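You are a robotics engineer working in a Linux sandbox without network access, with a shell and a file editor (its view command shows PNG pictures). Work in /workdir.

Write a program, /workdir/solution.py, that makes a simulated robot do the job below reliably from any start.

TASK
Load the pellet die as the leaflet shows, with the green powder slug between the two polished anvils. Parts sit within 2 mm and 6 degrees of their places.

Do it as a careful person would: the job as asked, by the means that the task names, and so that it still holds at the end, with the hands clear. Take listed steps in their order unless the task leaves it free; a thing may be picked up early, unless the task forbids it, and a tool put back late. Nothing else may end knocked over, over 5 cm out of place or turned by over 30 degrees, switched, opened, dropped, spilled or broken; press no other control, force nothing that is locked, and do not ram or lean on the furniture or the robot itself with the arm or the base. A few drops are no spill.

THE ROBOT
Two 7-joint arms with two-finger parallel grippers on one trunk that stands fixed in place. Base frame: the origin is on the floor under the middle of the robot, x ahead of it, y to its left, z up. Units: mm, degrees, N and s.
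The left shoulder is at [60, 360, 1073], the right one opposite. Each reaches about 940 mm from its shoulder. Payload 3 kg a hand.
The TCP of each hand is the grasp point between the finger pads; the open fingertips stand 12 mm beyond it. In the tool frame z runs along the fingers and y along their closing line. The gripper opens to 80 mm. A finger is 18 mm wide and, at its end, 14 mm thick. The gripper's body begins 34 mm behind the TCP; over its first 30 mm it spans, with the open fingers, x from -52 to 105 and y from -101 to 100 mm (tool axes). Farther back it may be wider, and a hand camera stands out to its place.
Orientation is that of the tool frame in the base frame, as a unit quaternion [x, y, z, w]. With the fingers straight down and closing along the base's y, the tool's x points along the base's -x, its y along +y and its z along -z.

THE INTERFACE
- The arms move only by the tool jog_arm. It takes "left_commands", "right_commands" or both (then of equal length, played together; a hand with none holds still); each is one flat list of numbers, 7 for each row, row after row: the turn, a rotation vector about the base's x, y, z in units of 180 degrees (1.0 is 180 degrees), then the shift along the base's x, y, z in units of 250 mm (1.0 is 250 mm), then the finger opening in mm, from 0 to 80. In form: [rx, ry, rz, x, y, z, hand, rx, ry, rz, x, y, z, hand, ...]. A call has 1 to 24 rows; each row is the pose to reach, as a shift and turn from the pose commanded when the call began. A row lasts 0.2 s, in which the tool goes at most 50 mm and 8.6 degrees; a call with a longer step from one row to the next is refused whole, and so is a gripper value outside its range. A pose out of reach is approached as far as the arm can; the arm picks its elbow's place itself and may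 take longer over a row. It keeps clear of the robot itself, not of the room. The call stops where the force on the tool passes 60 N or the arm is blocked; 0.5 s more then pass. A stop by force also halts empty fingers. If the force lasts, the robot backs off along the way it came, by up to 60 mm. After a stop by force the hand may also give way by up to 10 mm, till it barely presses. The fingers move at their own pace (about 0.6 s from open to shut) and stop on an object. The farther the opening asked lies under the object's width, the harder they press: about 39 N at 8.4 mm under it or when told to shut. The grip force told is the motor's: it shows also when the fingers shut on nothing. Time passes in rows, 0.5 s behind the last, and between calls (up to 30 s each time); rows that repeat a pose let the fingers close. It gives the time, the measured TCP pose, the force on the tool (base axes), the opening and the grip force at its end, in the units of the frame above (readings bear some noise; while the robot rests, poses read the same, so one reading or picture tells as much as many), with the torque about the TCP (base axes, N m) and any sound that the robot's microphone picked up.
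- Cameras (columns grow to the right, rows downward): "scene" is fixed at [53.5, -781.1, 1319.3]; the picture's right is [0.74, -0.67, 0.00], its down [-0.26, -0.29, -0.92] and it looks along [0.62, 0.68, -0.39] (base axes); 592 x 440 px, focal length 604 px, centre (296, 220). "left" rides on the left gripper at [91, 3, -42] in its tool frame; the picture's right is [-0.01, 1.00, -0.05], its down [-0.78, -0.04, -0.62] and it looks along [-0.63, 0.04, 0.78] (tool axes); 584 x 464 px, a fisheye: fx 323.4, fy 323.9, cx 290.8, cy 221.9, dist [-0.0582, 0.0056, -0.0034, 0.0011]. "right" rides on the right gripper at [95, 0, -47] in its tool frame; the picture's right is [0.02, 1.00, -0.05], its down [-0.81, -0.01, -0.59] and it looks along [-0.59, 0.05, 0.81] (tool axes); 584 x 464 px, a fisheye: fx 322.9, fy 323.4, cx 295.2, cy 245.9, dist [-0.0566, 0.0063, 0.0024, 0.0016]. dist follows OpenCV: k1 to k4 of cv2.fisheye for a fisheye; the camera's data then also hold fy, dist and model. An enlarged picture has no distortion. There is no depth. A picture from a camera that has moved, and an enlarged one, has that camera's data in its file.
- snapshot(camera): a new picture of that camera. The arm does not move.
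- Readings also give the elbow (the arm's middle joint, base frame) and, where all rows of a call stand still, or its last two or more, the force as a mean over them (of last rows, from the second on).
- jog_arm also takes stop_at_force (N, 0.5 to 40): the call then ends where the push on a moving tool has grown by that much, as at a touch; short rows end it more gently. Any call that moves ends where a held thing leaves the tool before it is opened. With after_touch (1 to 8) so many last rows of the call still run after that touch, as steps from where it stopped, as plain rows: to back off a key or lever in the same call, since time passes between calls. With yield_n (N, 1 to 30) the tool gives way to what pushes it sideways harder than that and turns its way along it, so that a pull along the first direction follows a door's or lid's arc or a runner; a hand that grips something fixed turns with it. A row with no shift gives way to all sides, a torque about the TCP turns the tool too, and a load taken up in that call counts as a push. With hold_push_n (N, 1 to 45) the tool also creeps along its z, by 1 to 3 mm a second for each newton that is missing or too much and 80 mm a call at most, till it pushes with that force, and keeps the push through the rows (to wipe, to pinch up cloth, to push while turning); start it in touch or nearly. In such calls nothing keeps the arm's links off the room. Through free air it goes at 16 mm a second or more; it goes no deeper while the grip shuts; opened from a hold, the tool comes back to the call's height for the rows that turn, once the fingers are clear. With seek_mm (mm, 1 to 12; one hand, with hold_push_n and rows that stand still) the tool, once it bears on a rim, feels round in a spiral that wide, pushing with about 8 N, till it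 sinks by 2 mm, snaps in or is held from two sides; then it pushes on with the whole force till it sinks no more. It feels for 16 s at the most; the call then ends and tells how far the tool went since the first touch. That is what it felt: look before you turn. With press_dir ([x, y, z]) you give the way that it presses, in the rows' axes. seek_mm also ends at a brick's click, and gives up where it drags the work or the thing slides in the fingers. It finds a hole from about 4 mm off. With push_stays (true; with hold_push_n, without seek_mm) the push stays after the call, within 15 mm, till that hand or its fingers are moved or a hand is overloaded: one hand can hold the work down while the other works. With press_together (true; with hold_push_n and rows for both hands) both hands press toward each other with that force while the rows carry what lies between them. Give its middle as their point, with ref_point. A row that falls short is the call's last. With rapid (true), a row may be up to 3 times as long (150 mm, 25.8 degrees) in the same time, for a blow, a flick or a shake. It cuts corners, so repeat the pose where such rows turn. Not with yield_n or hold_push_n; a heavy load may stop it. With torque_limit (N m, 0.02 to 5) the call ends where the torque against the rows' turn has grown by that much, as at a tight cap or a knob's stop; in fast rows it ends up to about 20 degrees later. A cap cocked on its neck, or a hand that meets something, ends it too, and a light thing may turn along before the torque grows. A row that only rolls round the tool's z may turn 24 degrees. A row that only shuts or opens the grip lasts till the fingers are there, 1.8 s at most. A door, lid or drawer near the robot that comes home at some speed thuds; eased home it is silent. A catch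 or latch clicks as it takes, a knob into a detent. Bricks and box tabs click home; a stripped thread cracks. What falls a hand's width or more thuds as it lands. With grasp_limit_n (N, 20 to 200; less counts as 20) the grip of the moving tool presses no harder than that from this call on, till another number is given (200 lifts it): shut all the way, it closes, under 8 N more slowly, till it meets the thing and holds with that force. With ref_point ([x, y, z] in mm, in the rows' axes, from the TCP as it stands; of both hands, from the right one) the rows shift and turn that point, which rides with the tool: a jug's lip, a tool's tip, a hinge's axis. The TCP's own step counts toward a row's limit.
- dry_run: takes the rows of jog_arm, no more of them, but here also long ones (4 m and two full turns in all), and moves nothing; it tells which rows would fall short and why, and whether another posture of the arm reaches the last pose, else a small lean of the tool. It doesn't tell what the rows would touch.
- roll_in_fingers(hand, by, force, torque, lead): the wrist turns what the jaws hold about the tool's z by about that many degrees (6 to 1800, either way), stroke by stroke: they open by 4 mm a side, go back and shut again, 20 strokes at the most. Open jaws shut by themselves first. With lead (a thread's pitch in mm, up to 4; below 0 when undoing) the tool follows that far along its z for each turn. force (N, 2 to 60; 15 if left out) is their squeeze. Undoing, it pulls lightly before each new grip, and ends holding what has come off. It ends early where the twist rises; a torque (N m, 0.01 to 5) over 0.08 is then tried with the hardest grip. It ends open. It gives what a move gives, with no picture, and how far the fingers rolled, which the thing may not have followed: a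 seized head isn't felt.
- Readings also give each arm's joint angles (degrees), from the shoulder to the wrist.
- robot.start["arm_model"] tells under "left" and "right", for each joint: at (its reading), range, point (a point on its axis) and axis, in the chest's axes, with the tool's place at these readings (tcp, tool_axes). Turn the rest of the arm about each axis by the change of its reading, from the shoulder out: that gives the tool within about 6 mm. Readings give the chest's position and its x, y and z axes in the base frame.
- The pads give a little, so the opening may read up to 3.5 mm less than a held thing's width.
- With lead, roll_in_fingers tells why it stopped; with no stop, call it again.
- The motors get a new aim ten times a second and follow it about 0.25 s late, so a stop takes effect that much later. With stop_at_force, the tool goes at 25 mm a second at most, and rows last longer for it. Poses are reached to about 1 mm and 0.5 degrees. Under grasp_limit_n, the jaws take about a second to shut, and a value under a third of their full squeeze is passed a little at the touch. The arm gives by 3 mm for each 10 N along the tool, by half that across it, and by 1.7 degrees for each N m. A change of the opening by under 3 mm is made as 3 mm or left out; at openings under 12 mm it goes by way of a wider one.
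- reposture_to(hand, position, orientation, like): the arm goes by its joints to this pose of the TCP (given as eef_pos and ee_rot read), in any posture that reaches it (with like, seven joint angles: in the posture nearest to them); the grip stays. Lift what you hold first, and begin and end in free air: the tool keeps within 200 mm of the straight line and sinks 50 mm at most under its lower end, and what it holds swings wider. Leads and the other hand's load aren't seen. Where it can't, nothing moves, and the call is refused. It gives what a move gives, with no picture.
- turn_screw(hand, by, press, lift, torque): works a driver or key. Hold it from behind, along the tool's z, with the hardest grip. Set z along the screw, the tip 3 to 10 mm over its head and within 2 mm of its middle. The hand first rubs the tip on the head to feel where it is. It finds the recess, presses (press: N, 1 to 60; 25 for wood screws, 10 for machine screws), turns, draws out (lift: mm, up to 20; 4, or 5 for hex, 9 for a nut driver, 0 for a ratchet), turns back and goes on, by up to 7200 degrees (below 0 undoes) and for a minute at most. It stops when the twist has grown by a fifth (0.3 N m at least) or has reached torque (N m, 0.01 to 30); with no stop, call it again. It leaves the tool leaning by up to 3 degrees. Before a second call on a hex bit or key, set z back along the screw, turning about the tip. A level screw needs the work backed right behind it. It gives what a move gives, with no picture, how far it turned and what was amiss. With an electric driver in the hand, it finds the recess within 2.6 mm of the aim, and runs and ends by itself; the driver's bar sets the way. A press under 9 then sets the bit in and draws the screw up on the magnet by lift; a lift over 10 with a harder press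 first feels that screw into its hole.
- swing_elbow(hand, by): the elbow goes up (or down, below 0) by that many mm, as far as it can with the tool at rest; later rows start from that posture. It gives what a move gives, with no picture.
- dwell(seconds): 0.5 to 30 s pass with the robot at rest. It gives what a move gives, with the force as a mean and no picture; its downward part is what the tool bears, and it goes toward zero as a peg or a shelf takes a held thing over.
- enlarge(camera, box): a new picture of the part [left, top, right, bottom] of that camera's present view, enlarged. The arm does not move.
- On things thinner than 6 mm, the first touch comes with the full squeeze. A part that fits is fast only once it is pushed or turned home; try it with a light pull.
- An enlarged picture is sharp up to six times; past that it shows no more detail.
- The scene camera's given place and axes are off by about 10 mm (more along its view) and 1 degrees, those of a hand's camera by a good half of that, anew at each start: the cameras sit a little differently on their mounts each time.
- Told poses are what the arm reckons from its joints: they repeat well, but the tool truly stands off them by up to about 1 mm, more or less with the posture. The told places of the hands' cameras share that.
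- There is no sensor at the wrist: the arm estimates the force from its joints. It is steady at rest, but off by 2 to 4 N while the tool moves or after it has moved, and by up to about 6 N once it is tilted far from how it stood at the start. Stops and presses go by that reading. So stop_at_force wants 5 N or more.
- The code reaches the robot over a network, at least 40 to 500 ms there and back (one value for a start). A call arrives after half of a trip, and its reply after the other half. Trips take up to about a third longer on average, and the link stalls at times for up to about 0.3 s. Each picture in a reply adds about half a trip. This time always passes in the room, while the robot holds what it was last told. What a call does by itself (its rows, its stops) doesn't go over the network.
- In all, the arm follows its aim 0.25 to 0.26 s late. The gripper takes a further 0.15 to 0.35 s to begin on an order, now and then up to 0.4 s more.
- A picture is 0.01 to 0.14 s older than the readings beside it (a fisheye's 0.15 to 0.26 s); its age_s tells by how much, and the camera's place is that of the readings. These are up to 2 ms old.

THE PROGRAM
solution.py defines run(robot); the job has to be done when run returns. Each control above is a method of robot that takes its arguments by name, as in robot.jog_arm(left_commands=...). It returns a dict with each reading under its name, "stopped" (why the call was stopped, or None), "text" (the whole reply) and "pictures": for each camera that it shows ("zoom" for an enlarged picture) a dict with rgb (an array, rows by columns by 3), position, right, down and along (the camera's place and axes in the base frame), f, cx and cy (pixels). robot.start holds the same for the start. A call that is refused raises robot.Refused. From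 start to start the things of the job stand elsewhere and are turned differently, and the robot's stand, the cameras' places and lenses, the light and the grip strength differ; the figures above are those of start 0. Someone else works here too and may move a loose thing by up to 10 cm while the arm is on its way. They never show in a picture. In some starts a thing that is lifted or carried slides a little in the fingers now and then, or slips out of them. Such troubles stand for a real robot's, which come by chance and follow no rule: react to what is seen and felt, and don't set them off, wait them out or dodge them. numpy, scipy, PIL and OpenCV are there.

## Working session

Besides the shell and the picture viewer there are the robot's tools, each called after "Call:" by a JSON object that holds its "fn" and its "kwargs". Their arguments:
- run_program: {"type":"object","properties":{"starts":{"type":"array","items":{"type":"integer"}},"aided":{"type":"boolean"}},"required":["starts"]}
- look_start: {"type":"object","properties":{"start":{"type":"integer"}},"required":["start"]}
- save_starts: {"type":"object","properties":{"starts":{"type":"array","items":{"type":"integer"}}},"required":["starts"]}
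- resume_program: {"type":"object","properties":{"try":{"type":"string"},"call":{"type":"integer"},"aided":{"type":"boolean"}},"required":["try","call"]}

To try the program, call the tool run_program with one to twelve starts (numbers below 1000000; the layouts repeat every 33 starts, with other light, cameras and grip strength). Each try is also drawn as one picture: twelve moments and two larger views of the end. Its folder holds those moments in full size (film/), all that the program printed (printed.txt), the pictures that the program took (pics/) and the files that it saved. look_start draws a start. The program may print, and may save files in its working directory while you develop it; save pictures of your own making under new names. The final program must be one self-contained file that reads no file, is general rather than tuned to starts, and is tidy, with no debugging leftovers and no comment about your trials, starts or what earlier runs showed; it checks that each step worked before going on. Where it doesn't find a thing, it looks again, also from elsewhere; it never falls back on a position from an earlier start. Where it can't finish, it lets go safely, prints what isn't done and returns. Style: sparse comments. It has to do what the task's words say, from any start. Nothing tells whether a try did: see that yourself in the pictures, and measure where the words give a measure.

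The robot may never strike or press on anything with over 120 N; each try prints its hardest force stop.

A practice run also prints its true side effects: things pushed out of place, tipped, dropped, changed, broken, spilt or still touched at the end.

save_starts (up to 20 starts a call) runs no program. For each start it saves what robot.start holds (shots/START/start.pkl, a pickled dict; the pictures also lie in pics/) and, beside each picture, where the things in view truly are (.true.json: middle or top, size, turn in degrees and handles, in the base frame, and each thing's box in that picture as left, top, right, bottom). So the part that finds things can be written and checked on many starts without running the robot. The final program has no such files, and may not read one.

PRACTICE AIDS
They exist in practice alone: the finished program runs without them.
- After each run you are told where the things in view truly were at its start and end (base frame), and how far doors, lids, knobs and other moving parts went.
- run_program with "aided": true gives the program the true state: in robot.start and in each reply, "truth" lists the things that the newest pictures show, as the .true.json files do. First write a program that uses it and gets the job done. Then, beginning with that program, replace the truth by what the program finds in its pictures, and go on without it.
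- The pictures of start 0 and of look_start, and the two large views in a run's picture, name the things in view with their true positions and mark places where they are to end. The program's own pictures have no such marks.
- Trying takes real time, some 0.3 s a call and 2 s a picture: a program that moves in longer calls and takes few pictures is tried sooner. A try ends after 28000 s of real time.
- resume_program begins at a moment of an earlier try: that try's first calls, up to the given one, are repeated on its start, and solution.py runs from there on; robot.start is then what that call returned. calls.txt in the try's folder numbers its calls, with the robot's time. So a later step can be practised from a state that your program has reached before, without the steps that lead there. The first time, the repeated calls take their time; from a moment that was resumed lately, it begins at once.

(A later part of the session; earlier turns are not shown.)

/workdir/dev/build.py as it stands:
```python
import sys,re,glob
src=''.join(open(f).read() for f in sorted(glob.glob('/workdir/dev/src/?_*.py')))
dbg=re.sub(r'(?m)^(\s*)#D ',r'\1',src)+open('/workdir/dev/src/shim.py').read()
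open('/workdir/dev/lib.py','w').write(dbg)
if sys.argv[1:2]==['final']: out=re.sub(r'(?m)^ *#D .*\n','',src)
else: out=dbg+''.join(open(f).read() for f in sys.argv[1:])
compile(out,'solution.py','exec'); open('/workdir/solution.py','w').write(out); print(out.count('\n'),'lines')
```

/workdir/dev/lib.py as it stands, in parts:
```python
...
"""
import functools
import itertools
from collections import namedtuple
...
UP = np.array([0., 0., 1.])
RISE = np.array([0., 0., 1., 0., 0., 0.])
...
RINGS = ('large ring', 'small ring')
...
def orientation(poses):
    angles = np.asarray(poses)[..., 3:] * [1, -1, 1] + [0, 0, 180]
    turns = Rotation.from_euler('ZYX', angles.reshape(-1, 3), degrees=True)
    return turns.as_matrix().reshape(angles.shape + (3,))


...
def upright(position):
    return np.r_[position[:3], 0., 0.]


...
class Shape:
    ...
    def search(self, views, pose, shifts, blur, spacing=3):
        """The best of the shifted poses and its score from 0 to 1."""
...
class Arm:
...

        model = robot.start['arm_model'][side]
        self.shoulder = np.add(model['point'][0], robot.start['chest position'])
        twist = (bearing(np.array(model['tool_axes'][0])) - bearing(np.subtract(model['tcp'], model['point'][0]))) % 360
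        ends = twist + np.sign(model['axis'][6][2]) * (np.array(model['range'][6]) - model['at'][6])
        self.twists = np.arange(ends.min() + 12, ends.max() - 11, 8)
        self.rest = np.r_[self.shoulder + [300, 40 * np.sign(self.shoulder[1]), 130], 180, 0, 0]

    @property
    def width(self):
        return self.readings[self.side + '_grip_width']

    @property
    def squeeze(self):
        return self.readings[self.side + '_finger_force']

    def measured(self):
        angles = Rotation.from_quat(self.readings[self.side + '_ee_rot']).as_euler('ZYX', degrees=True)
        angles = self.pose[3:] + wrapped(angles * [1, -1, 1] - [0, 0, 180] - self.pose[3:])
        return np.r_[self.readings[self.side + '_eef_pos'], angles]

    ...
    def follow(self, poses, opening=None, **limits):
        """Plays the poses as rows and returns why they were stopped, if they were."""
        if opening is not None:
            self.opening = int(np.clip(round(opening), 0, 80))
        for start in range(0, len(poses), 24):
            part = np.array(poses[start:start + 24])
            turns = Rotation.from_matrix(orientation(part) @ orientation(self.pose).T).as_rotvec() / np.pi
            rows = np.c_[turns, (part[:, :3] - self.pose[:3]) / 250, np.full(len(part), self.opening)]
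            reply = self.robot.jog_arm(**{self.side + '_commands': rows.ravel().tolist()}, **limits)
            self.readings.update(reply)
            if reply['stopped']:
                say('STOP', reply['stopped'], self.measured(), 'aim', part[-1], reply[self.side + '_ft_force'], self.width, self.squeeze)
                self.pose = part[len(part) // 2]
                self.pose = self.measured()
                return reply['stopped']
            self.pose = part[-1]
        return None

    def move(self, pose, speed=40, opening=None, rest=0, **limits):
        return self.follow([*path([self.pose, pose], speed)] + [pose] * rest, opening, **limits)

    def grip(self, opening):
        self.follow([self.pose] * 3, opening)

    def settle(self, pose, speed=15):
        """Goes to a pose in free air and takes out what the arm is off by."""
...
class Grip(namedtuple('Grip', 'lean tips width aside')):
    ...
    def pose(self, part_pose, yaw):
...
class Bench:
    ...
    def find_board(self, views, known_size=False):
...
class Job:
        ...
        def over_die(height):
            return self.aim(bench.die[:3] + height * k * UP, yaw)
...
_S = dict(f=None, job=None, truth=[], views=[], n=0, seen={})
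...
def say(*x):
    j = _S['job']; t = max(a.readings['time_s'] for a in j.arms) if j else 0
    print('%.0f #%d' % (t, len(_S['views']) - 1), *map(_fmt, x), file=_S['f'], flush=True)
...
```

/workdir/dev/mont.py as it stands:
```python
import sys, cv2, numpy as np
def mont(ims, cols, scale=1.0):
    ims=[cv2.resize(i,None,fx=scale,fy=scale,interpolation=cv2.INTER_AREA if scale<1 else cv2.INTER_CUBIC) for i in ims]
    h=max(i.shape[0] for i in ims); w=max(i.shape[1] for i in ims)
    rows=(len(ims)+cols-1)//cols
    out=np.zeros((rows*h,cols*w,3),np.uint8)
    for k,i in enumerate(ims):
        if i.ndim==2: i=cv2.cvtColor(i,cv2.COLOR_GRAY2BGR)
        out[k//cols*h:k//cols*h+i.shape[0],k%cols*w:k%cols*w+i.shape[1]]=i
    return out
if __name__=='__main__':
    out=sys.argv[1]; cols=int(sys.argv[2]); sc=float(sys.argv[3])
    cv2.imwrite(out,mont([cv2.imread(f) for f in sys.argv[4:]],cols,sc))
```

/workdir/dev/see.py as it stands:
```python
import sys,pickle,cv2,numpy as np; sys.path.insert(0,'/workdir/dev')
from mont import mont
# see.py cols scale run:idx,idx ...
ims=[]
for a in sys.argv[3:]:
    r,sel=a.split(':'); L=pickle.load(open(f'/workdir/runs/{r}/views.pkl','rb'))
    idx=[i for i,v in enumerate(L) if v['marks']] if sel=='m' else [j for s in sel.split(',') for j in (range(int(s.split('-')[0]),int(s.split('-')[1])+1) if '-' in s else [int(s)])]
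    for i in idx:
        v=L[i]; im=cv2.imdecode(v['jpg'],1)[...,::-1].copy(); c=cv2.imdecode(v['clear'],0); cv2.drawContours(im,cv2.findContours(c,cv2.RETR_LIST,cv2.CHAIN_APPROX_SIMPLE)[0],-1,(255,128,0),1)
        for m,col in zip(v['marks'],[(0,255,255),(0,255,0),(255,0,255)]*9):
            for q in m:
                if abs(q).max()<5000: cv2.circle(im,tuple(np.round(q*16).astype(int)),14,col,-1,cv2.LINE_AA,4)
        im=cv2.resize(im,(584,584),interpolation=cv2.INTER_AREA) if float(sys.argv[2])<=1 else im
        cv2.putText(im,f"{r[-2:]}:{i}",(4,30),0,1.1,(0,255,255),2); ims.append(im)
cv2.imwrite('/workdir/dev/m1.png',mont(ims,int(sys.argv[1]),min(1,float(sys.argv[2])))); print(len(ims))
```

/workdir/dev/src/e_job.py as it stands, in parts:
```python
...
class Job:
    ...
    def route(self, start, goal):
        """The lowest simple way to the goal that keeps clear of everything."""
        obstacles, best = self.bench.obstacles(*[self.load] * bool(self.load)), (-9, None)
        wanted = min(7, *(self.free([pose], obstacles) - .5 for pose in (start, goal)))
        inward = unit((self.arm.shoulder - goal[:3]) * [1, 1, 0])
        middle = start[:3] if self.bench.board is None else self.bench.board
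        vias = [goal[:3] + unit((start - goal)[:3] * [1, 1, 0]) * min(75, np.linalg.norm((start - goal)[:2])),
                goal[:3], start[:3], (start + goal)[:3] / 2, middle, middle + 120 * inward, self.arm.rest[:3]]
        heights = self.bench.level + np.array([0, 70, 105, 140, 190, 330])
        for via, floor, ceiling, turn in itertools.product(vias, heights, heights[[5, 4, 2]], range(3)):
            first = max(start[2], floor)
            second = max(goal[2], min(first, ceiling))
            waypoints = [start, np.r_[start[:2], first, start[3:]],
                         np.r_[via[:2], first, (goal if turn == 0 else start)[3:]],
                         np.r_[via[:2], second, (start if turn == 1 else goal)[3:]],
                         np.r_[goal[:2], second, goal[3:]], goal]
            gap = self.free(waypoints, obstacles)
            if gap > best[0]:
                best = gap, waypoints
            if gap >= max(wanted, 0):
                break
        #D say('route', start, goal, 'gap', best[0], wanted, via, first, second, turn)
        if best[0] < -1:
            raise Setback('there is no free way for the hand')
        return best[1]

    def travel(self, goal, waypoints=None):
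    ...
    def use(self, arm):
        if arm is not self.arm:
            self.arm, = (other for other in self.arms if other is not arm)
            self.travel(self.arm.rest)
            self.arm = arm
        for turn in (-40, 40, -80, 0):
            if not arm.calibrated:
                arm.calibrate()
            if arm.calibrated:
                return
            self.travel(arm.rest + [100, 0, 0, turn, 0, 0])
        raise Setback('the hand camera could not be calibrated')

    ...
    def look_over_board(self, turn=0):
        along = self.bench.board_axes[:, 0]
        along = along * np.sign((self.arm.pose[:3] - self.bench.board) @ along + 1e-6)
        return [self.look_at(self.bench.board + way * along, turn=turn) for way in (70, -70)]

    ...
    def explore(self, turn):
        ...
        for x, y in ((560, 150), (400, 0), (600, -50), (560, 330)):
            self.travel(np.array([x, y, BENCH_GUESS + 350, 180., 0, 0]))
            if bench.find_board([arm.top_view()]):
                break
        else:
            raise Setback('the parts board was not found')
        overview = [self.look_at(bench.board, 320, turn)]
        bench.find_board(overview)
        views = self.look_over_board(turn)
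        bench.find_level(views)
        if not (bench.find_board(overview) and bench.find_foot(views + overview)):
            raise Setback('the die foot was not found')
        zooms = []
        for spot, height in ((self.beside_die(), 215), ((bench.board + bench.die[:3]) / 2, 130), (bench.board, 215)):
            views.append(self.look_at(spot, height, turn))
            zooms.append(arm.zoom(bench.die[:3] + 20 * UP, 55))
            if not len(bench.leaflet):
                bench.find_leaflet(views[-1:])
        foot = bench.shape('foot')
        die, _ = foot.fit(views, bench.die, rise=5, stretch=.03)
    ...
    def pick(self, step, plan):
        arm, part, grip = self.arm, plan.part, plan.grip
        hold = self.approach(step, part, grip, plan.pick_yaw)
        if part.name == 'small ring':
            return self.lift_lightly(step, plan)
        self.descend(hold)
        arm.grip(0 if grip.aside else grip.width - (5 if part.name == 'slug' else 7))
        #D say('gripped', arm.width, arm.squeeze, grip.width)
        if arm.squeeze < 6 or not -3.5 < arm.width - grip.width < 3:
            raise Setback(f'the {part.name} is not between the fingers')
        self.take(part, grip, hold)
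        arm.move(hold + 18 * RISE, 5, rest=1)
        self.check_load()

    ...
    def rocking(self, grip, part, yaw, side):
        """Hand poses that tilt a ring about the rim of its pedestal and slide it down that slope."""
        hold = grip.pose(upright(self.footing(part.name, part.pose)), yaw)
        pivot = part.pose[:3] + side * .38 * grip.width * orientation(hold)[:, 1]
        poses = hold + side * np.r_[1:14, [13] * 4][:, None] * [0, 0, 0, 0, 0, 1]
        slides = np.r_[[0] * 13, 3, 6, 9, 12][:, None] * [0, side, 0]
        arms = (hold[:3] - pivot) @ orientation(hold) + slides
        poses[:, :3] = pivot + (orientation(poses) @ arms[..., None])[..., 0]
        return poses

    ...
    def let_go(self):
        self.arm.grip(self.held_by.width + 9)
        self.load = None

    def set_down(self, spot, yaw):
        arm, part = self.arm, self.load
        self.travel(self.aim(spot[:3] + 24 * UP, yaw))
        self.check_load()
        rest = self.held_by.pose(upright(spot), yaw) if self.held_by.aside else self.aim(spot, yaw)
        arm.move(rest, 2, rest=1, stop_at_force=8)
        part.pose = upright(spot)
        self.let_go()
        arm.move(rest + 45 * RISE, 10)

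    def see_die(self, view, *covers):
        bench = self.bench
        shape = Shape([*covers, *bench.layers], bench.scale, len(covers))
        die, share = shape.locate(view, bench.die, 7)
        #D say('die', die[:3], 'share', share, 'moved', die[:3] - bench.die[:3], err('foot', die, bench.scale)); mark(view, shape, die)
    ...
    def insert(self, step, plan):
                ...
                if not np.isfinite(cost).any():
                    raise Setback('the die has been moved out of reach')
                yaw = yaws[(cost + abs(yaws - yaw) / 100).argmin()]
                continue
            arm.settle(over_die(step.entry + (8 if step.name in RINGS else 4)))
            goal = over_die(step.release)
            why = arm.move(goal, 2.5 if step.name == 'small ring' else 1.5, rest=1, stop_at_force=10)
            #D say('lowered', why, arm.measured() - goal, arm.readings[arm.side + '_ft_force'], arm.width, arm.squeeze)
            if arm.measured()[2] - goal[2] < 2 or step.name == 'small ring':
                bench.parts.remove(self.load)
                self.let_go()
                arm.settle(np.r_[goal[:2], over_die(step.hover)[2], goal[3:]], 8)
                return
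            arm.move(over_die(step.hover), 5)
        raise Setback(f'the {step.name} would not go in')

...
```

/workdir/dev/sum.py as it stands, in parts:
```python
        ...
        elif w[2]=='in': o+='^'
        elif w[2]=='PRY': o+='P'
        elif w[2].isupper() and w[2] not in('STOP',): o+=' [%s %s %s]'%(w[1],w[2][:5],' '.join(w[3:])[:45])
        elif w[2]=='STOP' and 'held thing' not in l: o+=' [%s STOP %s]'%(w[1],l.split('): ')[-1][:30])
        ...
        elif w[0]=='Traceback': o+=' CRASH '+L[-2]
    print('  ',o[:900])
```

```bash
cd /workdir; cat > dev/ed.py <<'E'
import glob
def sub(old, new, count=1):
    hits = [(f, open(f).read()) for f in sorted(glob.glob('/workdir/dev/src/*.py'))]
    hits = [(f, s) for f, s in hits if old in s]
    n = sum(s.count(old) for f, s in hits)
    assert n == count, (n, old[:80])
    for f, s in hits: open(f, 'w').write(s.replace(old, new))
def between(start, end, new):
    """replace from start (inclusive) up to end (exclusive)"""
    hits = [(f, open(f).read()) for f in sorted(glob.glob('/workdir/dev/src/*.py'))]
    hits = [(f, s) for f, s in hits if start in s]
    assert len(hits) == 1 and hits[0][1].count(start) == 1, (len(hits), start)
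    f, s = hits[0]; i = s.index(start); j = s.index(end, i + 1)
    open(f, 'w').write(s[:i] + new + s[j:])
E
cd dev; python3 - <<'E'
from ed import *
sub("""            self.readings.update(reply)
            if reply['stopped']:
                #D say('STOP', reply['stopped'], self.measured(), 'aim', part[-1], reply[self.side + '_ft_force'], self.width, self.squeeze)
                self.pose = part[len(part) // 2]
                self.pose = self.measured()
                return reply['stopped']
            self.pose = part[-1]
        return None
""","""            self.readings.update(reply)
            self.pose = part[len(part) // 2]
            reached, why = self.measured(), reply['stopped']
            if not why and 'out of reach' in reply['text'] and abs(reached - part[-1]).max() > 2:
                why = 'out of reach'
            self.pose = reached if why or 'seek_mm' in limits else part[-1]
            if why:
                #D say('STOP', why, reached, 'aim', part[-1], reply[self.side + '_ft_force'], self.width, self.squeeze, np.array(self.joints))
                return why
        return None
""")
sub("""    def grip(self, opening):
        self.follow([self.pose] * 3, opening)
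""","""    def grip(self, opening, gently=False):
        self.follow([self.pose] * (6 if gently else 3), opening, grasp_limit_n=20 if gently else 200)

    def unwind(self):
        \"\"\"Brings an elbow that has drifted aside back up; for use in free air only.\"\"\"
        if abs(self.joints[2]) > 25:
            #D say('unwind', np.array(self.joints))
            like = [*self.robot.start[self.side + '_joint angles'][:3], self.joints[3], 0, *self.joints[5:]]
            turn = Rotation.from_matrix(orientation(self.pose)).as_quat()
            with contextlib.suppress(self.robot.Refused):
                self.readings.update(self.robot.reposture_to(
                    hand=self.side, position=self.pose[:3].tolist(), orientation=turn.tolist(), like=like))
                self.pose = self.measured()
            #D say('unwound', np.array(self.joints))
""")
sub("""    def measured(self):""","""    @property
    def joints(self):
        return self.readings[self.side + '_joint angles']

    def measured(self):""")
sub("import functools\n","import contextlib\nimport functools\n")
sub("""            self.travel(self.arm.rest)
            self.arm = arm
""","""            self.travel(self.arm.rest)
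            self.arm.unwind()
            self.arm = arm
""")
sub("""        views = self.look_over_board(turn)
        bench.find_board(views, known_size=True)
""","""        views = self.look_over_board(turn)
        self.arm.unwind()
        bench.find_board(views, known_size=True)
""")
sub("""        arm.grip(0 if grip.aside else grip.width - (5 if part.name == 'slug' else 7))
""","""        arm.grip(0 if grip.aside else grip.width - 7, gently=part.name in ('slug', 'large ring'))
""")
sub("""        poses[:, :3] = pivot + (orientation(poses) @ arms[..., None])[..., 0]
""","""        poses[:, :3] = pivot + (orientation(poses) @ arms[..., None])[..., 0] - 1.2 * UP
""")
sub("""        part.pose = upright(spot)
        self.let_go()
        arm.move(rest + 45 * RISE, 10)
""","""        part.pose = upright(spot)
        self.let_go()
        if self.held_by.aside:
            # Touching down with the fingertips frees a ring that clings to the inner finger.
            arm.move(rest - 4 * RISE, 2, rest=1, stop_at_force=12)
            #D say('touched down', arm.measured() - rest, arm.readings[arm.side + '_ft_force'])
        arm.move(rest + 45 * RISE, 10)
""")
sub("""            if arm.measured()[2] - goal[2] < 2 or step.name == 'small ring':
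""","""            if arm.measured()[2] - goal[2] > 1.5 and step.name not in RINGS:
                arm.pose = arm.measured()
                arm.follow([arm.pose] * 2, hold_push_n=8, seek_mm=3, press_dir=[0, 0, -1])
                #D say('SEEK', arm.measured() - goal, arm.readings[arm.side + '_ft_force']); print(arm.readings['text'][-700:], file=_S['f'])
            if arm.measured()[2] - goal[2] < 2 or step.name == 'small ring':
""")
sub("'gap', best[0], wanted, via, first, second, turn)","'gap', best[0], wanted, via, first, second, turn, np.array(self.arm.joints))")
E
python3 - <<'E'
import re
s=open('/workdir/dev/sum.py').read()
s=s.replace("        elif w[2]=='PRY': o+='P'\n","        elif w[2]=='TIP': o+=' T'\n        elif w[2]=='unwind': o+=' U'\n")
s=s.replace("print('  ',o[:900])","print('  ',o[:700])")
open('/workdir/dev/sum.py','w').write(s)
E
grep -n "arm.pose = arm.measured()" -B3 -A6 src/e_job.py
```

```text
445-            why = arm.move(goal, 2.5 if step.name == 'small ring' else 1.5, rest=1, stop_at_force=10)
446-            #D say('lowered', why, arm.measured() - goal, arm.readings[arm.side + '_ft_force'], arm.width, arm.squeeze)
447-            if arm.measured()[2] - goal[2] > 1.5 and step.name not in RINGS:
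448:                arm.pose = arm.measured()
449-                arm.follow([arm.pose] * 2, hold_push_n=8, seek_mm=3, press_dir=[0, 0, -1])
450-                #D say('SEEK', arm.measured() - goal, arm.readings[arm.side + '_ft_force']); print(arm.readings['text'][-700:], file=_S['f'])
451-            if arm.measured()[2] - goal[2] < 2 or step.name == 'small ring':
452-                bench.parts.remove(self.load)
453-                self.let_go()
454-                arm.settle(np.r_[goal[:2], over_die(step.hover)[2], goal[3:]], 8)
```

```bash
cd /workdir/dev; python3 - <<'E'
from ed import *
sub("""                arm.pose = arm.measured()
                arm.follow([arm.pose] * 2, hold""","""                arm.follow([arm.pose] * 2, hold""")
sub("arm.settle(np.r_[goal[:2], over_die(step.hover)[2], goal[3:]], 8)","arm.settle(np.r_[arm.pose[:2], over_die(step.hover)[2], goal[3:]], 8)")
E
python3 build.py
```

```text
1402 lines
```

Call:
{"fn": "run_program", "kwargs": {"starts": [0,21,6,14], "aided": true}}

```text
start 0: the program ran to its end; ended at 462 s after 322 calls; force stops 0; side effects: none; picture: runs/033_start0/film.png
truly, at the start (base frame, mm): die foot middle [674.0, -72.0, 864.0], turned -161.0 degrees; large seal ring middle [661.0, 263.0, 869.0], turned -4.0 degrees; polished anvil middle [629.0, 105.0, 866.0], turned -113.0 degrees; die barrel middle [762.0, 256.0, 881.0], turned 99.0 degrees; green powder slug middle [667.0, 59.0, 864.0], turned -169.0 degrees; polished anvil middle [728.0, 99.0, 866.0], turned -60.0 degrees; long plunger middle [716.0, 31.0, 882.0], turned -51.0 degrees; small seal ring middle [658.0, 180.0, 869.0], turned -7.0 degrees; die leaflet middle [686.0, -392.0, 982.0], turned -90.0 degrees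; die parts board middle [700.0, 147.0, 860.0], turned -92.0 degrees; balance power switch middle [907.0, 251.0, 895.0], turned to -7.0 degrees (shut -7.0, open 7.0); balance tare button middle [909.0, 122.0, 896.0], slid to -0.0 (shut 0.0, open 3.0); chalk suspension tube middle [875.0, -228.0, 902.0], turned -90.0 degrees; chalk suspension tube middle [876.0, -305.0, 902.0], turned -90.0 degrees; hot plate stirrer speed dial middle [896.0, -123.0, 902.0], turned to 101.3 degrees (shut 0.0, open 240.0)
truly, at the end (base frame, mm): die foot middle [675.0, -72.0, 864.0], turned -161.0 degrees; large seal ring middle [672.0, -63.0, 870.0], turned -5.0 degrees; die barrel middle [672.0, -64.0, 896.0], turned 96.0 degrees; long plunger middle [673.0, -64.0, 939.0], turned -52.0 degrees; small seal ring middle [672.0, -64.0, 960.0], turned -5.0 degrees; die leaflet middle [686.0, -392.0, 982.0], turned -90.0 degrees
truly, parts that move: balance power switch turns from -7 (shut) to 7 (open) degrees: -7 at the start, -7 to -7 on the way, -7 at the end; balance tare button slides from 0 (shut) to 3 (open) mm: -0 at the start, -0 to -0 on the way, -0 at the end; hot plate stirrer speed dial turns from 0 (shut) to 240 (open) degrees: 101.3 at the start, 101.3 to 101.3 on the way, 101.3 at the end; hot plate stirrer heat dial turns from 0 (shut) to 240 (open) degrees: 200.2 at the start, 200.2 to 200.2 on the way, 200.2 at the end; hot plate stirrer power switch turns from -7 (shut) to 7 (open) degrees: -7 at the start, -7 to -7 on the way, -7 at the end; balance pan slides from -1 (shut) to 6 (open) mm: -0 at the start, -0 to -0 on the way, -0 at the end; main bench first top drawer slides from 0 (shut) to 370 (open) mm: 0 at the start, 0 to 0 on the way, 0 at the end
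The die is loaded.

start 21: the program ran to its end; ended at 443 s after 256 calls; force stops 0; side effects: none; picture: runs/033_start21/film.png
truly, at the start (base frame, mm): die foot middle [666.0, -117.0, 869.0], turned -45.0 degrees; large seal ring middle [632.0, 222.0, 872.0], turned 8.0 degrees; polished anvil middle [707.0, 88.0, 871.0], turned -43.0 degrees; die barrel middle [719.0, 200.0, 888.0], turned 18.0 degrees; green powder slug middle [644.0, 81.0, 868.0], turned -41.0 degrees; polished anvil middle [618.0, 12.0, 871.0], turned -91.0 degrees; long plunger middle [713.0, 29.0, 889.0], turned -8.0 degrees; small seal ring middle [634.0, 143.0, 873.0], turned 18.0 degrees; die leaflet middle [705.0, -422.0, 985.0], turned -90.0 degrees; die parts board middle [669.0, 114.0, 863.0], turned -90.0 degrees; balance power switch middle [865.0, 254.0, 903.0], turned to -7.0 degrees (shut -7.0, open 7.0); balance tare button middle [852.0, 111.0, 904.0], slid to -0.0 (shut 0.0, open 3.0); chalk suspension tube middle [879.0, -254.0, 906.0], turned -90.0 degrees; chalk suspension tube middle [880.0, -332.0, 906.0], turned -90.0 degrees; glass rod middle [810.0, -64.0, 856.0], turned -90.0 degrees; yellow tube rack middle [880.0, -351.0, 876.0], turned -90.0 degrees
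truly, at the end (base frame, mm): die foot middle [669.0, -117.0, 869.0], turned -52.0 degrees; large seal ring middle [662.0, -123.0, 876.0], turned 37.0 degrees; die barrel middle [662.0, -123.0, 904.0], turned 9.0 degrees; long plunger middle [662.0, -123.0, 953.0], turned -11.0 degrees; small seal ring middle [662.0, -122.0, 933.0], turned 13.0 degrees; die leaflet middle [705.0, -422.0, 985.0], turned -90.0 degrees
truly, parts that move: balance power switch turns from -7 (shut) to 7 (open) degrees: -7 at the start, -7 to -7 on the way, -7 at the end; balance tare button slides from 0 (shut) to 3 (open) mm: -0 at the start, -0 to -0 on the way, -0 at the end; hot plate stirrer heat dial turns from 0 (shut) to 240 (open) degrees: 46.8 at the start, 46.8 to 46.8 on the way, 46.8 at the end; balance pan slides from -1 (shut) to 6 (open) mm: 0 at the start, 0 to 0 on the way, 0 at the end; hot plate stirrer power switch turns from -7 (shut) to 7 (open) degrees: -7 at the start, -7 to -7 on the way, -7 at the end; hot plate stirrer speed dial turns from 0 (shut) to 240 (open) degrees: 28 at the start, 28 to 28 on the way, 28 at the end; main bench first top drawer slides from 0 (shut) to 370 (open) mm: 0 at the start, 0 to 0 on the way, 0 at the end
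Trying again: the large ring is not between the fingers.
The die is loaded.

start 6: the program ran to its end; ended at 434 s after 283 calls; force stops 0; side effects: none; picture: runs/033_start6/film.png
truly, at the start (base frame, mm): die foot middle [759.0, -92.0, 876.0], turned 175.0 degrees; large seal ring middle [722.0, 232.0, 879.0], turned 155.0 degrees; polished anvil middle [709.0, 66.0, 877.0], turned 81.0 degrees; die barrel middle [801.0, 196.0, 895.0], turned 91.0 degrees; green powder slug middle [684.0, 27.0, 875.0], turned 64.0 degrees; polished anvil middle [777.0, 97.0, 877.0], turned 56.0 degrees; long plunger middle [784.0, 31.0, 896.0], turned -155.0 degrees; small seal ring middle [715.0, 155.0, 879.0], turned -28.0 degrees; die leaflet middle [756.0, -387.0, 992.0], turned -98.0 degrees; die parts board middle [754.0, 123.0, 870.0], turned -96.0 degrees; chalk suspension tube middle [929.0, -255.0, 911.0], turned -96.0 degrees; chalk suspension tube middle [921.0, -330.0, 911.0], turned -96.0 degrees
truly, at the end (base frame, mm): die foot middle [759.0, -92.0, 876.0], turned 175.0 degrees; large seal ring middle [759.0, -83.0, 883.0], turned -122.0 degrees; die barrel middle [760.0, -82.0, 912.0], turned 87.0 degrees; long plunger middle [760.0, -82.0, 961.0], turned -154.0 degrees; small seal ring middle [760.0, -82.0, 941.0], turned -70.0 degrees
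truly, parts that move: hot plate stirrer heat dial turns from 0 (shut) to 240 (open) degrees: 134.8 at the start, 134.8 to 134.8 on the way, 134.8 at the end; balance tare button slides from 0 (shut) to 3 (open) mm: -0 at the start, -0 to -0 on the way, -0 at the end; hot plate stirrer power switch turns from -7 (shut) to 7 (open) degrees: -7 at the start, -7 to -7 on the way, -7 at the end; hot plate stirrer speed dial turns from 0 (shut) to 240 (open) degrees: 122.9 at the start, 122.9 to 122.9 on the way, 122.9 at the end; balance power switch turns from -7 (shut) to 7 (open) degrees: -7 at the start, -7 to -7 on the way, -7 at the end; main bench first top drawer slides from 0 (shut) to 370 (open) mm: 0 at the start, 0 to 0 on the way, 0 at the end; main bench first upper drawer slides from 0 (shut) to 370 (open) mm: 34.6 at the start, 34.6 to 34.6 on the way, 34.6 at the end
The die is loaded.

start 14: the program ran to its end; ended at 560 s after 340 calls; force stops 0; side effects: none; picture: runs/033_start14/film.png
truly, at the start (base frame, mm): die foot middle [765.0, -174.0, 859.0], turned -51.0 degrees; large seal ring middle [738.0, 175.0, 863.0], turned -18.0 degrees; polished anvil middle [737.0, 57.0, 861.0], turned 28.0 degrees; die barrel middle [807.0, 150.0, 878.0], turned -12.0 degrees; green powder slug middle [796.0, 43.0, 859.0], turned 13.0 degrees; polished anvil middle [721.0, -13.0, 861.0], turned -32.0 degrees; long plunger middle [779.0, -18.0, 879.0], turned 136.0 degrees; small seal ring middle [731.0, 101.0, 863.0], turned 169.0 degrees; die leaflet middle [783.0, -463.0, 975.0], turned -82.0 degrees; die parts board middle [768.0, 71.0, 854.0], turned -96.0 degrees
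truly, at the end (base frame, mm): die foot middle [765.0, -174.0, 859.0], turned -51.0 degrees; large seal ring middle [757.0, -180.0, 867.0], turned 146.0 degrees; polished anvil middle [757.0, -181.0, 908.0], turned 24.0 degrees; die barrel middle [757.0, -180.0, 895.0], turned -7.0 degrees; long plunger middle [757.0, -180.0, 943.0], turned 117.0 degrees; small seal ring middle [757.0, -180.0, 923.0], turned 98.0 degrees
truly, parts that move: hot plate stirrer heat dial turns from 0 (shut) to 240 (open) degrees: 182.7 at the start, 182.7 to 182.7 on the way, 182.7 at the end; balance tare button slides from 0 (shut) to 3 (open) mm: -0 at the start, -0 to -0 on the way, -0 at the end; balance power switch turns from -7 (shut) to 7 (open) degrees: -7 at the start, -7 to -7 on the way, -7 at the end; hot plate stirrer power switch turns from -7 (shut) to 7 (open) degrees: -7 at the start, -7 to -7 on the way, -7 at the end; hot plate stirrer speed dial turns from 0 (shut) to 240 (open) degrees: 103.1 at the start, 103.1 to 103.1 on the way, 103.1 at the end; main bench first top drawer slides from 0 (shut) to 370 (open) mm: 28.7 at the start, 28.7 to 28.7 on the way, 28.7 at the end; balance pan slides from -1 (shut) to 6 (open) mm: 0 at the start, 0 to 0 on the way, 0 at the end
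Trying again: the large ring is not between the fingers.
Trying again: the large ring lies otherwise than it seemed.
Trying again: the large ring slipped out of the fingers.
The die is loaded.
```

```bash
cd /workdir; python3 dev/sum.py 33; grep -h -E "tipped|touched|SEEK|unw|left the tool|gripped .* (6|7|19|18|20)\.[0-9]+$" runs/033_*/out.txt | cut -c1-150
```

```text
== 033_start0 462 #76 cpu 25.35 | The die is loaded.
    T T T T T la/l0/5> [#32 STOP the force on the tool changed ] la/l0/0 an/l0/0 ba/l0/0 sl/l0/0 an/l0/0 pl/l0/0 sm/l0/0......^ {#74 seated 0.23 -3.4 -0.5 -37.9} {#75 seated 0.38 -2.4 -1.2 -39.5} {#76 seated 0.46 -1.0 0.7 -38.1}
== 033_start14 560 #73 cpu 27.08 | The die is loaded.
    T la/l-8/23> [#14 SETBA the large ring is not between the fingers] T [#17 SETBA the large ring lies otherwise than it seemed] la/l10/24> {#21 load 0.84 0.6 -0.3 -2.0} {#22 load 0.77 -1.0 0.1 -2.6} la/r18/12 [#26 SETBA the large ring slipped out of the fingers] la/r18/11 an/r0/1 ba/l0/6> U ba/r0/1 U sl/l32/7 an/r0/2 pl/r-8/1 sm/r-8/3..^
== 033_start21 442 #61 cpu 21.52 | The die is loaded.
    T la/l-8/10> la/l-8/2 [#19 SETBA the large ring is not between the fingers] la/l0/1 an/l0/0 [#30 SEEK [2.8 1.3 -0.9 1.2 -0.3 0.0] [-3.00 0.500 8.50] ba/l0/0 sl/l0/0 an/l-8/2 pl/l0/0 sm/l0/0....^
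== 033_start6 434 #58 cpu 20.65 | The die is loaded.
    T la/l0/9> la/r0/2 U an/r0/0 ba/l18/3 U sl/r0/1 an/l18/3 U pl/l18/2 sm/r10/4...^
55 #12 STOP stopped in row 9 (left hand): the held thing left the tool; the comman [662.1 260.1 881.3 205.8 -0.1 -8.3] aim [667.3 249.5 879.4 205.6 0.
55 #12 tipped 41.00 0.300 [0.900 0.100 1.700]
80 #16 STOP stopped in row 10 (left hand): the held thing left the tool; the comma [662.0 261.7 881.6 205.9 -0.1 -9.2] aim [667.1 250.5 879.3 205.8 0.
80 #16 tipped 41.00 0.600 [0.900 -0.700 -0.100]
104 #20 STOP stopped in row 10 (left hand): the held thing left the tool; the comma [661.4 262.9 882.0 205.9 0.0 -9.2] aim [666.7 252.1 879.5 206.0 0.
104 #20 tipped 41.00 0.600 [1.200 -1.400 0.800]
127 #24 STOP stopped in row 14 (left hand): the held thing left the tool; the comma [660.8 264.5 883.1 206.3 -0.1 -12.9] aim [666.1 254.0 880.3 206.1 
127 #24 tipped 41.00 0.300 [1.500 -2.20 0.700]
153 #28 tipped 44.50 14.20 [-1.100 3.20 4.40]
168 #30 gripped 7.00 29.50 6.41
181 #32 touched down [0.3 -0.0 -2.0 0.2 0.1 -0.1] [1.300 -1.400 4.70]
199 #35 gripped 7.00 30.10 6.41
230 #41 gripped 17.90 23.00 18.89
293 #53 gripped 17.00 19.20 18.23
335 #59 gripped 17.60 23.10 18.89
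364 #65 gripped 18.90 31.40 18.89
67 #12 tipped 48.80 11.90 [1.500 1.900 1.500]
84 #14 gripped 0.000 11.80 7.16
125 #20 gripped 5.90 26.40 7.16
138 #22 STOP stopped in row 17 (left hand): the held thing left the tool; the comma [800.3 73.1 870.4 42.5 9.9 0.1] aim [800.2 73.1 867.3 42.5 10.0 0.
141 #22 touched down [0.5 -0.4 0.1 0.1 0.1 0.0] [-1.100 0.700 4.60]
182 #25 gripped 5.90 27.10 7.16
183 #25 STOP stopped in row 3 (right hand): the held thing left the tool; the comma [776.8 104.8 878.1 375.5 18.1 -0.0] aim [777.3 105.1 886.3 375.6 1
216 #29 gripped 5.00 20.70 7.16
287 #40 unwind [39.2 -56.4 -28.9 138.4 -23.8 94.2 20.5]
289 #40 unwound [-10.6 -46.7 2.0 139.9 1.4 86.7 -9.4]
373 #51 unwind [20.1 52.7 36.6 46.8 -28.1 87.2 55.0]
375 #51 unwound [36.1 48.0 1.7 48.2 -1.2 84.0 46.0]
399 #52 gripped 19.10 17.90 20.37
70 #12 tipped 48.70 28.20 [1.500 1.800 2.30]
86 #14 gripped 5.20 21.60 7.21
103 #16 touched down [0.6 -0.4 -1.5 0.1 0.0 0.0] [-1.400 -0.200 3.80]
124 #19 STOP stopped in row 2 (left hand): the held thing left the tool; the comman [683.0 -19.0 880.8 209.0 -7.9 0.3] aim [682.8 -18.0 876.6 208.8 -8
124 #19 gripped 0.000 0.200 7.21
146 #22 gripped 7.30 44.60 7.21
215 #30 SEEK [2.8 1.3 -0.9 1.2 -0.3 0.0] [-3.00 0.500 8.50]
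285 #40 gripped 19.40 17.30 20.50
55 #12 tipped 49.50 15.60 [1.300 -0.200 0.400]
69 #14 gripped 7.50 26.80 7.30
84 #16 touched down [0.1 0.3 -1.3 -0.3 -0.1 0.1] [-0.900 1.200 2.60]
120 #19 gripped 7.70 27.70 7.30
141 #24 unwind [58.0 51.2 -38.4 48.0 29.1 88.0 35.1]
143 #24 unwound [42.3 46.5 -4.3 48.4 3.0 85.1 43.8]
225 #36 unwind [52.8 33.6 -51.2 83.9 26.6 75.2 -3.0]
228 #36 unwound [15.6 24.4 -1.6 84.5 0.5 71.4 11.5]
247 #37 gripped 20.00 20.10 20.78
330 #48 unwind [38.9 27.0 -31.3 85.0 14.8 71.8 3.1]
332 #48 unwound [15.8 24.1 -1.9 84.8 0.7 71.1 11.2]
```

```bash
cd /workdir; grep -v -E "weigh|find|leaflet|route|board|settle" runs/033_start0/out.txt | tail -14 | cut -c1-190; python3 dev/see.py 4 0.6 033_start0:73-76 033_start21:14,15,19 033_start14:14,20,21,25,26
```

```text
412 #71   touch 4 -12.40 31 32.00 3.30
416 #71   touch 5 -2.50 32 32.30 1.600
418 #71   in air 32.00 0.300
418 #72 load small ring share 0.925 True moved [0.2 0.1 -0.8 -0.1 0.1] 32.00 0.300 ERR[-0.1 0.3 -0.3] yaw -3
424 #73 load small ring share 0.881 True moved [-0.2 0.1 0.0 -0.3 -0.1] 32.00 0.900 ERR[-0.1 -0.2 -0.4] yaw -3
424 #73 die [671.7 -63.7 850.1] share 0.900 moved [2.2 -2.0 -0.1] ERR[-0.6 0.6 0.8]
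430 #73 lowered None [-0.8 0.5 -0.9 0.0 -0.0 -0.2] [0.700 -2.40 2.80] 32.00 0.000
435 #74 die [671.3 -63.8 851.0] share 0.863 moved [-0.4 -0.1 1.0] ERR[-1.0 0.4 1.7]
435 #74 seated small ring share 0.230 colour 0.125 [-2.7 -0.7 0.1 0.0 0.0] ERR[-3.4 -0.5 -37.9] tilt 26 yaw -5
445 #75 die [672.2 -64.4 849.5] share 0.629 moved [0.9 -0.6 -1.5] ERR[-0.2 -0.1 0.2]
445 #75 seated small ring share 0.385 colour 0.625 [-2.6 -0.9 -0.0 0.0 0.0] ERR[-2.4 -1.2 -39.5] tilt 26 yaw -5
455 #76 die [671.3 -64.0 850.9] share 0.762 moved [-0.9 0.4 1.4] ERR[-1.1 0.2 1.6]
455 #76 seated small ring share 0.465 colour 0.750 [-0.2 0.7 -0.0 -0.0 -0.0] ERR[-1.0 0.7 -38.1] tilt 26 yaw -5
462 #76 cpu 25.35
12
```

View /workdir/dev/m1.png

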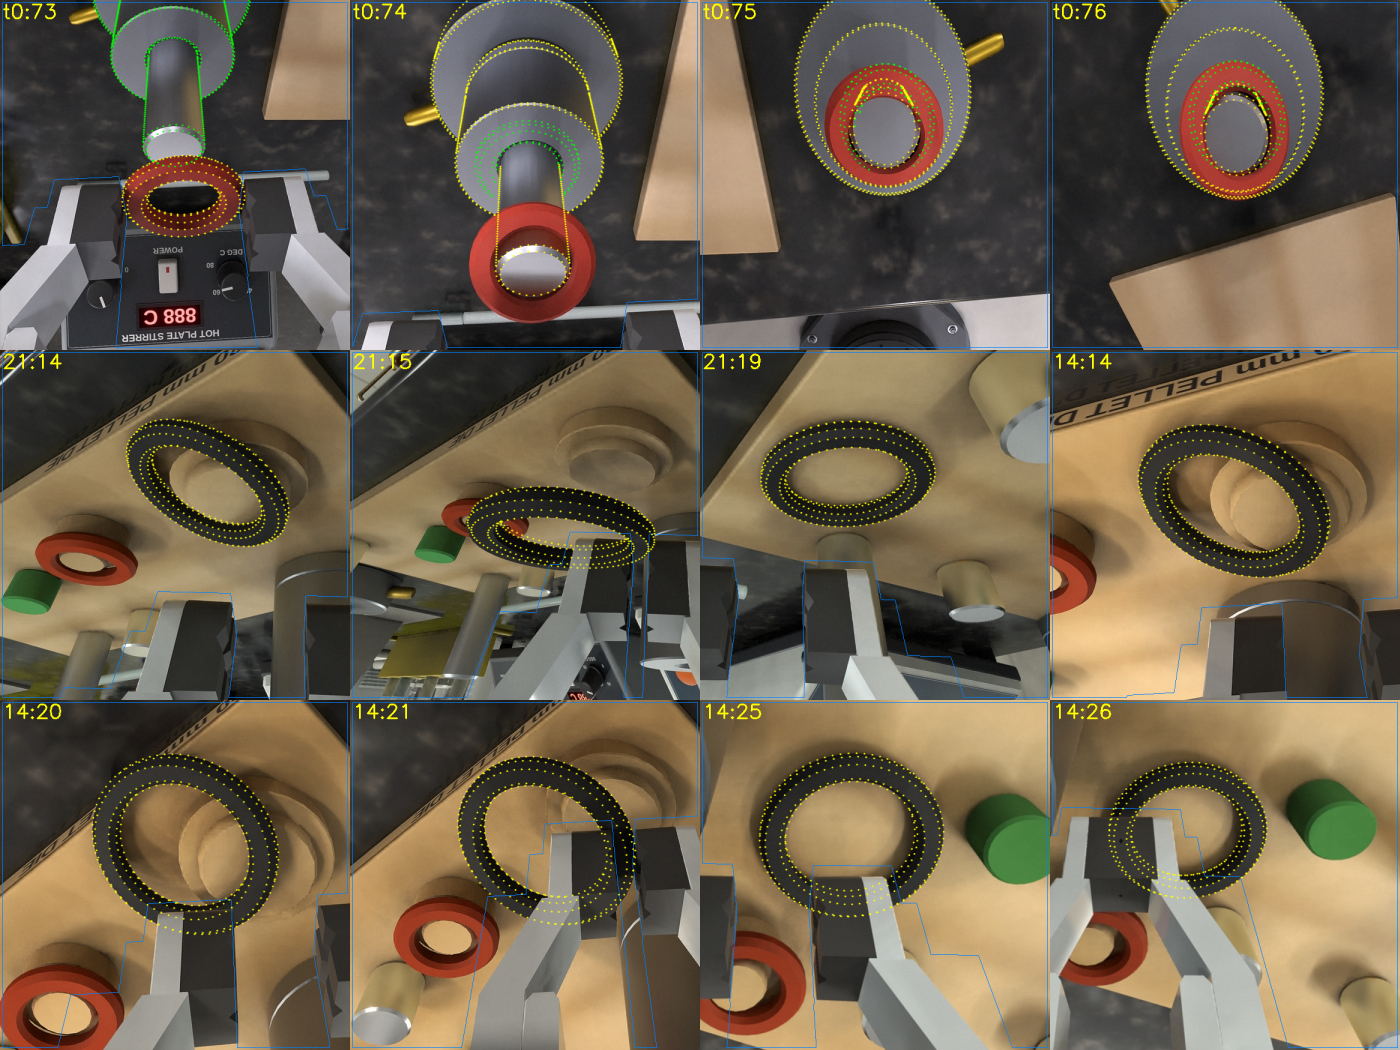

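```bash
cd /workdir; python3 - <<'E'
import glob,re,collections
D=collections.defaultdict(list)
for f in sorted(glob.glob('runs/0[23]*/out.txt')):
    n=0
    for l in open(f):
        m=re.search(r'seated (.*?) share (\S+) colour (\S+)',l)
        if m:
            nm=m[1]
            if nm=='slug': n=1
            if nm=='anvil' and n: nm='anvil2'
            D[nm].append('%.2f/%.1f'%(float(m[2]),float(m[3])))
for k,v in D.items(): print(k,' '.join(sorted(v)))
E
```

```text
large ring 0.16/0.0 0.19/0.0 0.19/0.0 0.19/0.0 0.27/0.1 0.28/0.0 0.83/0.9 0.86/0.6 0.86/0.6 0.86/0.7 0.87/0.4 0.89/0.4 0.89/0.4 0.89/0.6 0.89/0.6 0.89/0.8 0.90/0.5 0.90/0.6 0.90/0.6 0.90/0.7 0.91/0.5
anvil 0.79/1.0 0.83/1.0 0.84/1.0 0.84/1.0 0.85/1.0 0.87/1.0 0.87/1.0 0.87/1.0 0.88/1.0 0.89/1.0 0.89/1.0 0.90/1.0 0.90/1.0 0.91/1.0 0.92/1.0
barrel 0.93/1.0 0.94/1.0 0.94/1.0 0.94/1.0 0.95/1.0 0.95/1.0 0.95/1.0 0.95/1.0 0.95/1.0 0.96/1.0 0.96/1.0 0.96/1.0 0.96/1.0 0.97/1.0 0.98/1.0
slug 0.67/1.0 0.67/1.0 0.69/1.0 0.73/1.0 0.74/1.0 0.75/1.0 0.78/1.0 0.78/1.0 0.80/1.0 0.82/1.0 0.85/1.0 0.85/1.0 0.86/1.0 0.88/1.0 0.92/1.0
anvil2 0.78/1.0 0.78/1.0 0.87/1.0 0.89/1.0 0.90/1.0 0.91/1.0 0.91/1.0 0.93/1.0 0.94/1.0 0.94/1.0 0.94/1.0 0.96/1.0 0.96/1.0 0.98/1.0
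plunger 0.81/1.0 0.85/1.0 0.87/1.0 0.87/1.0 0.90/1.0 0.91/1.0 0.91/1.0 0.92/1.0 0.93/1.0 0.94/1.0 0.94/1.0 0.94/1.0 0.95/1.0 0.95/1.0
small ring 0.23/0.1 0.39/0.6 0.47/0.8 0.91/0.8 0.93/0.6 0.94/0.6 0.94/0.6 0.94/0.6 0.94/0.6 0.94/0.8 0.94/0.8 0.94/0.8 0.94/0.8 0.95/0.6 0.95/0.8 0.96/0.6
```

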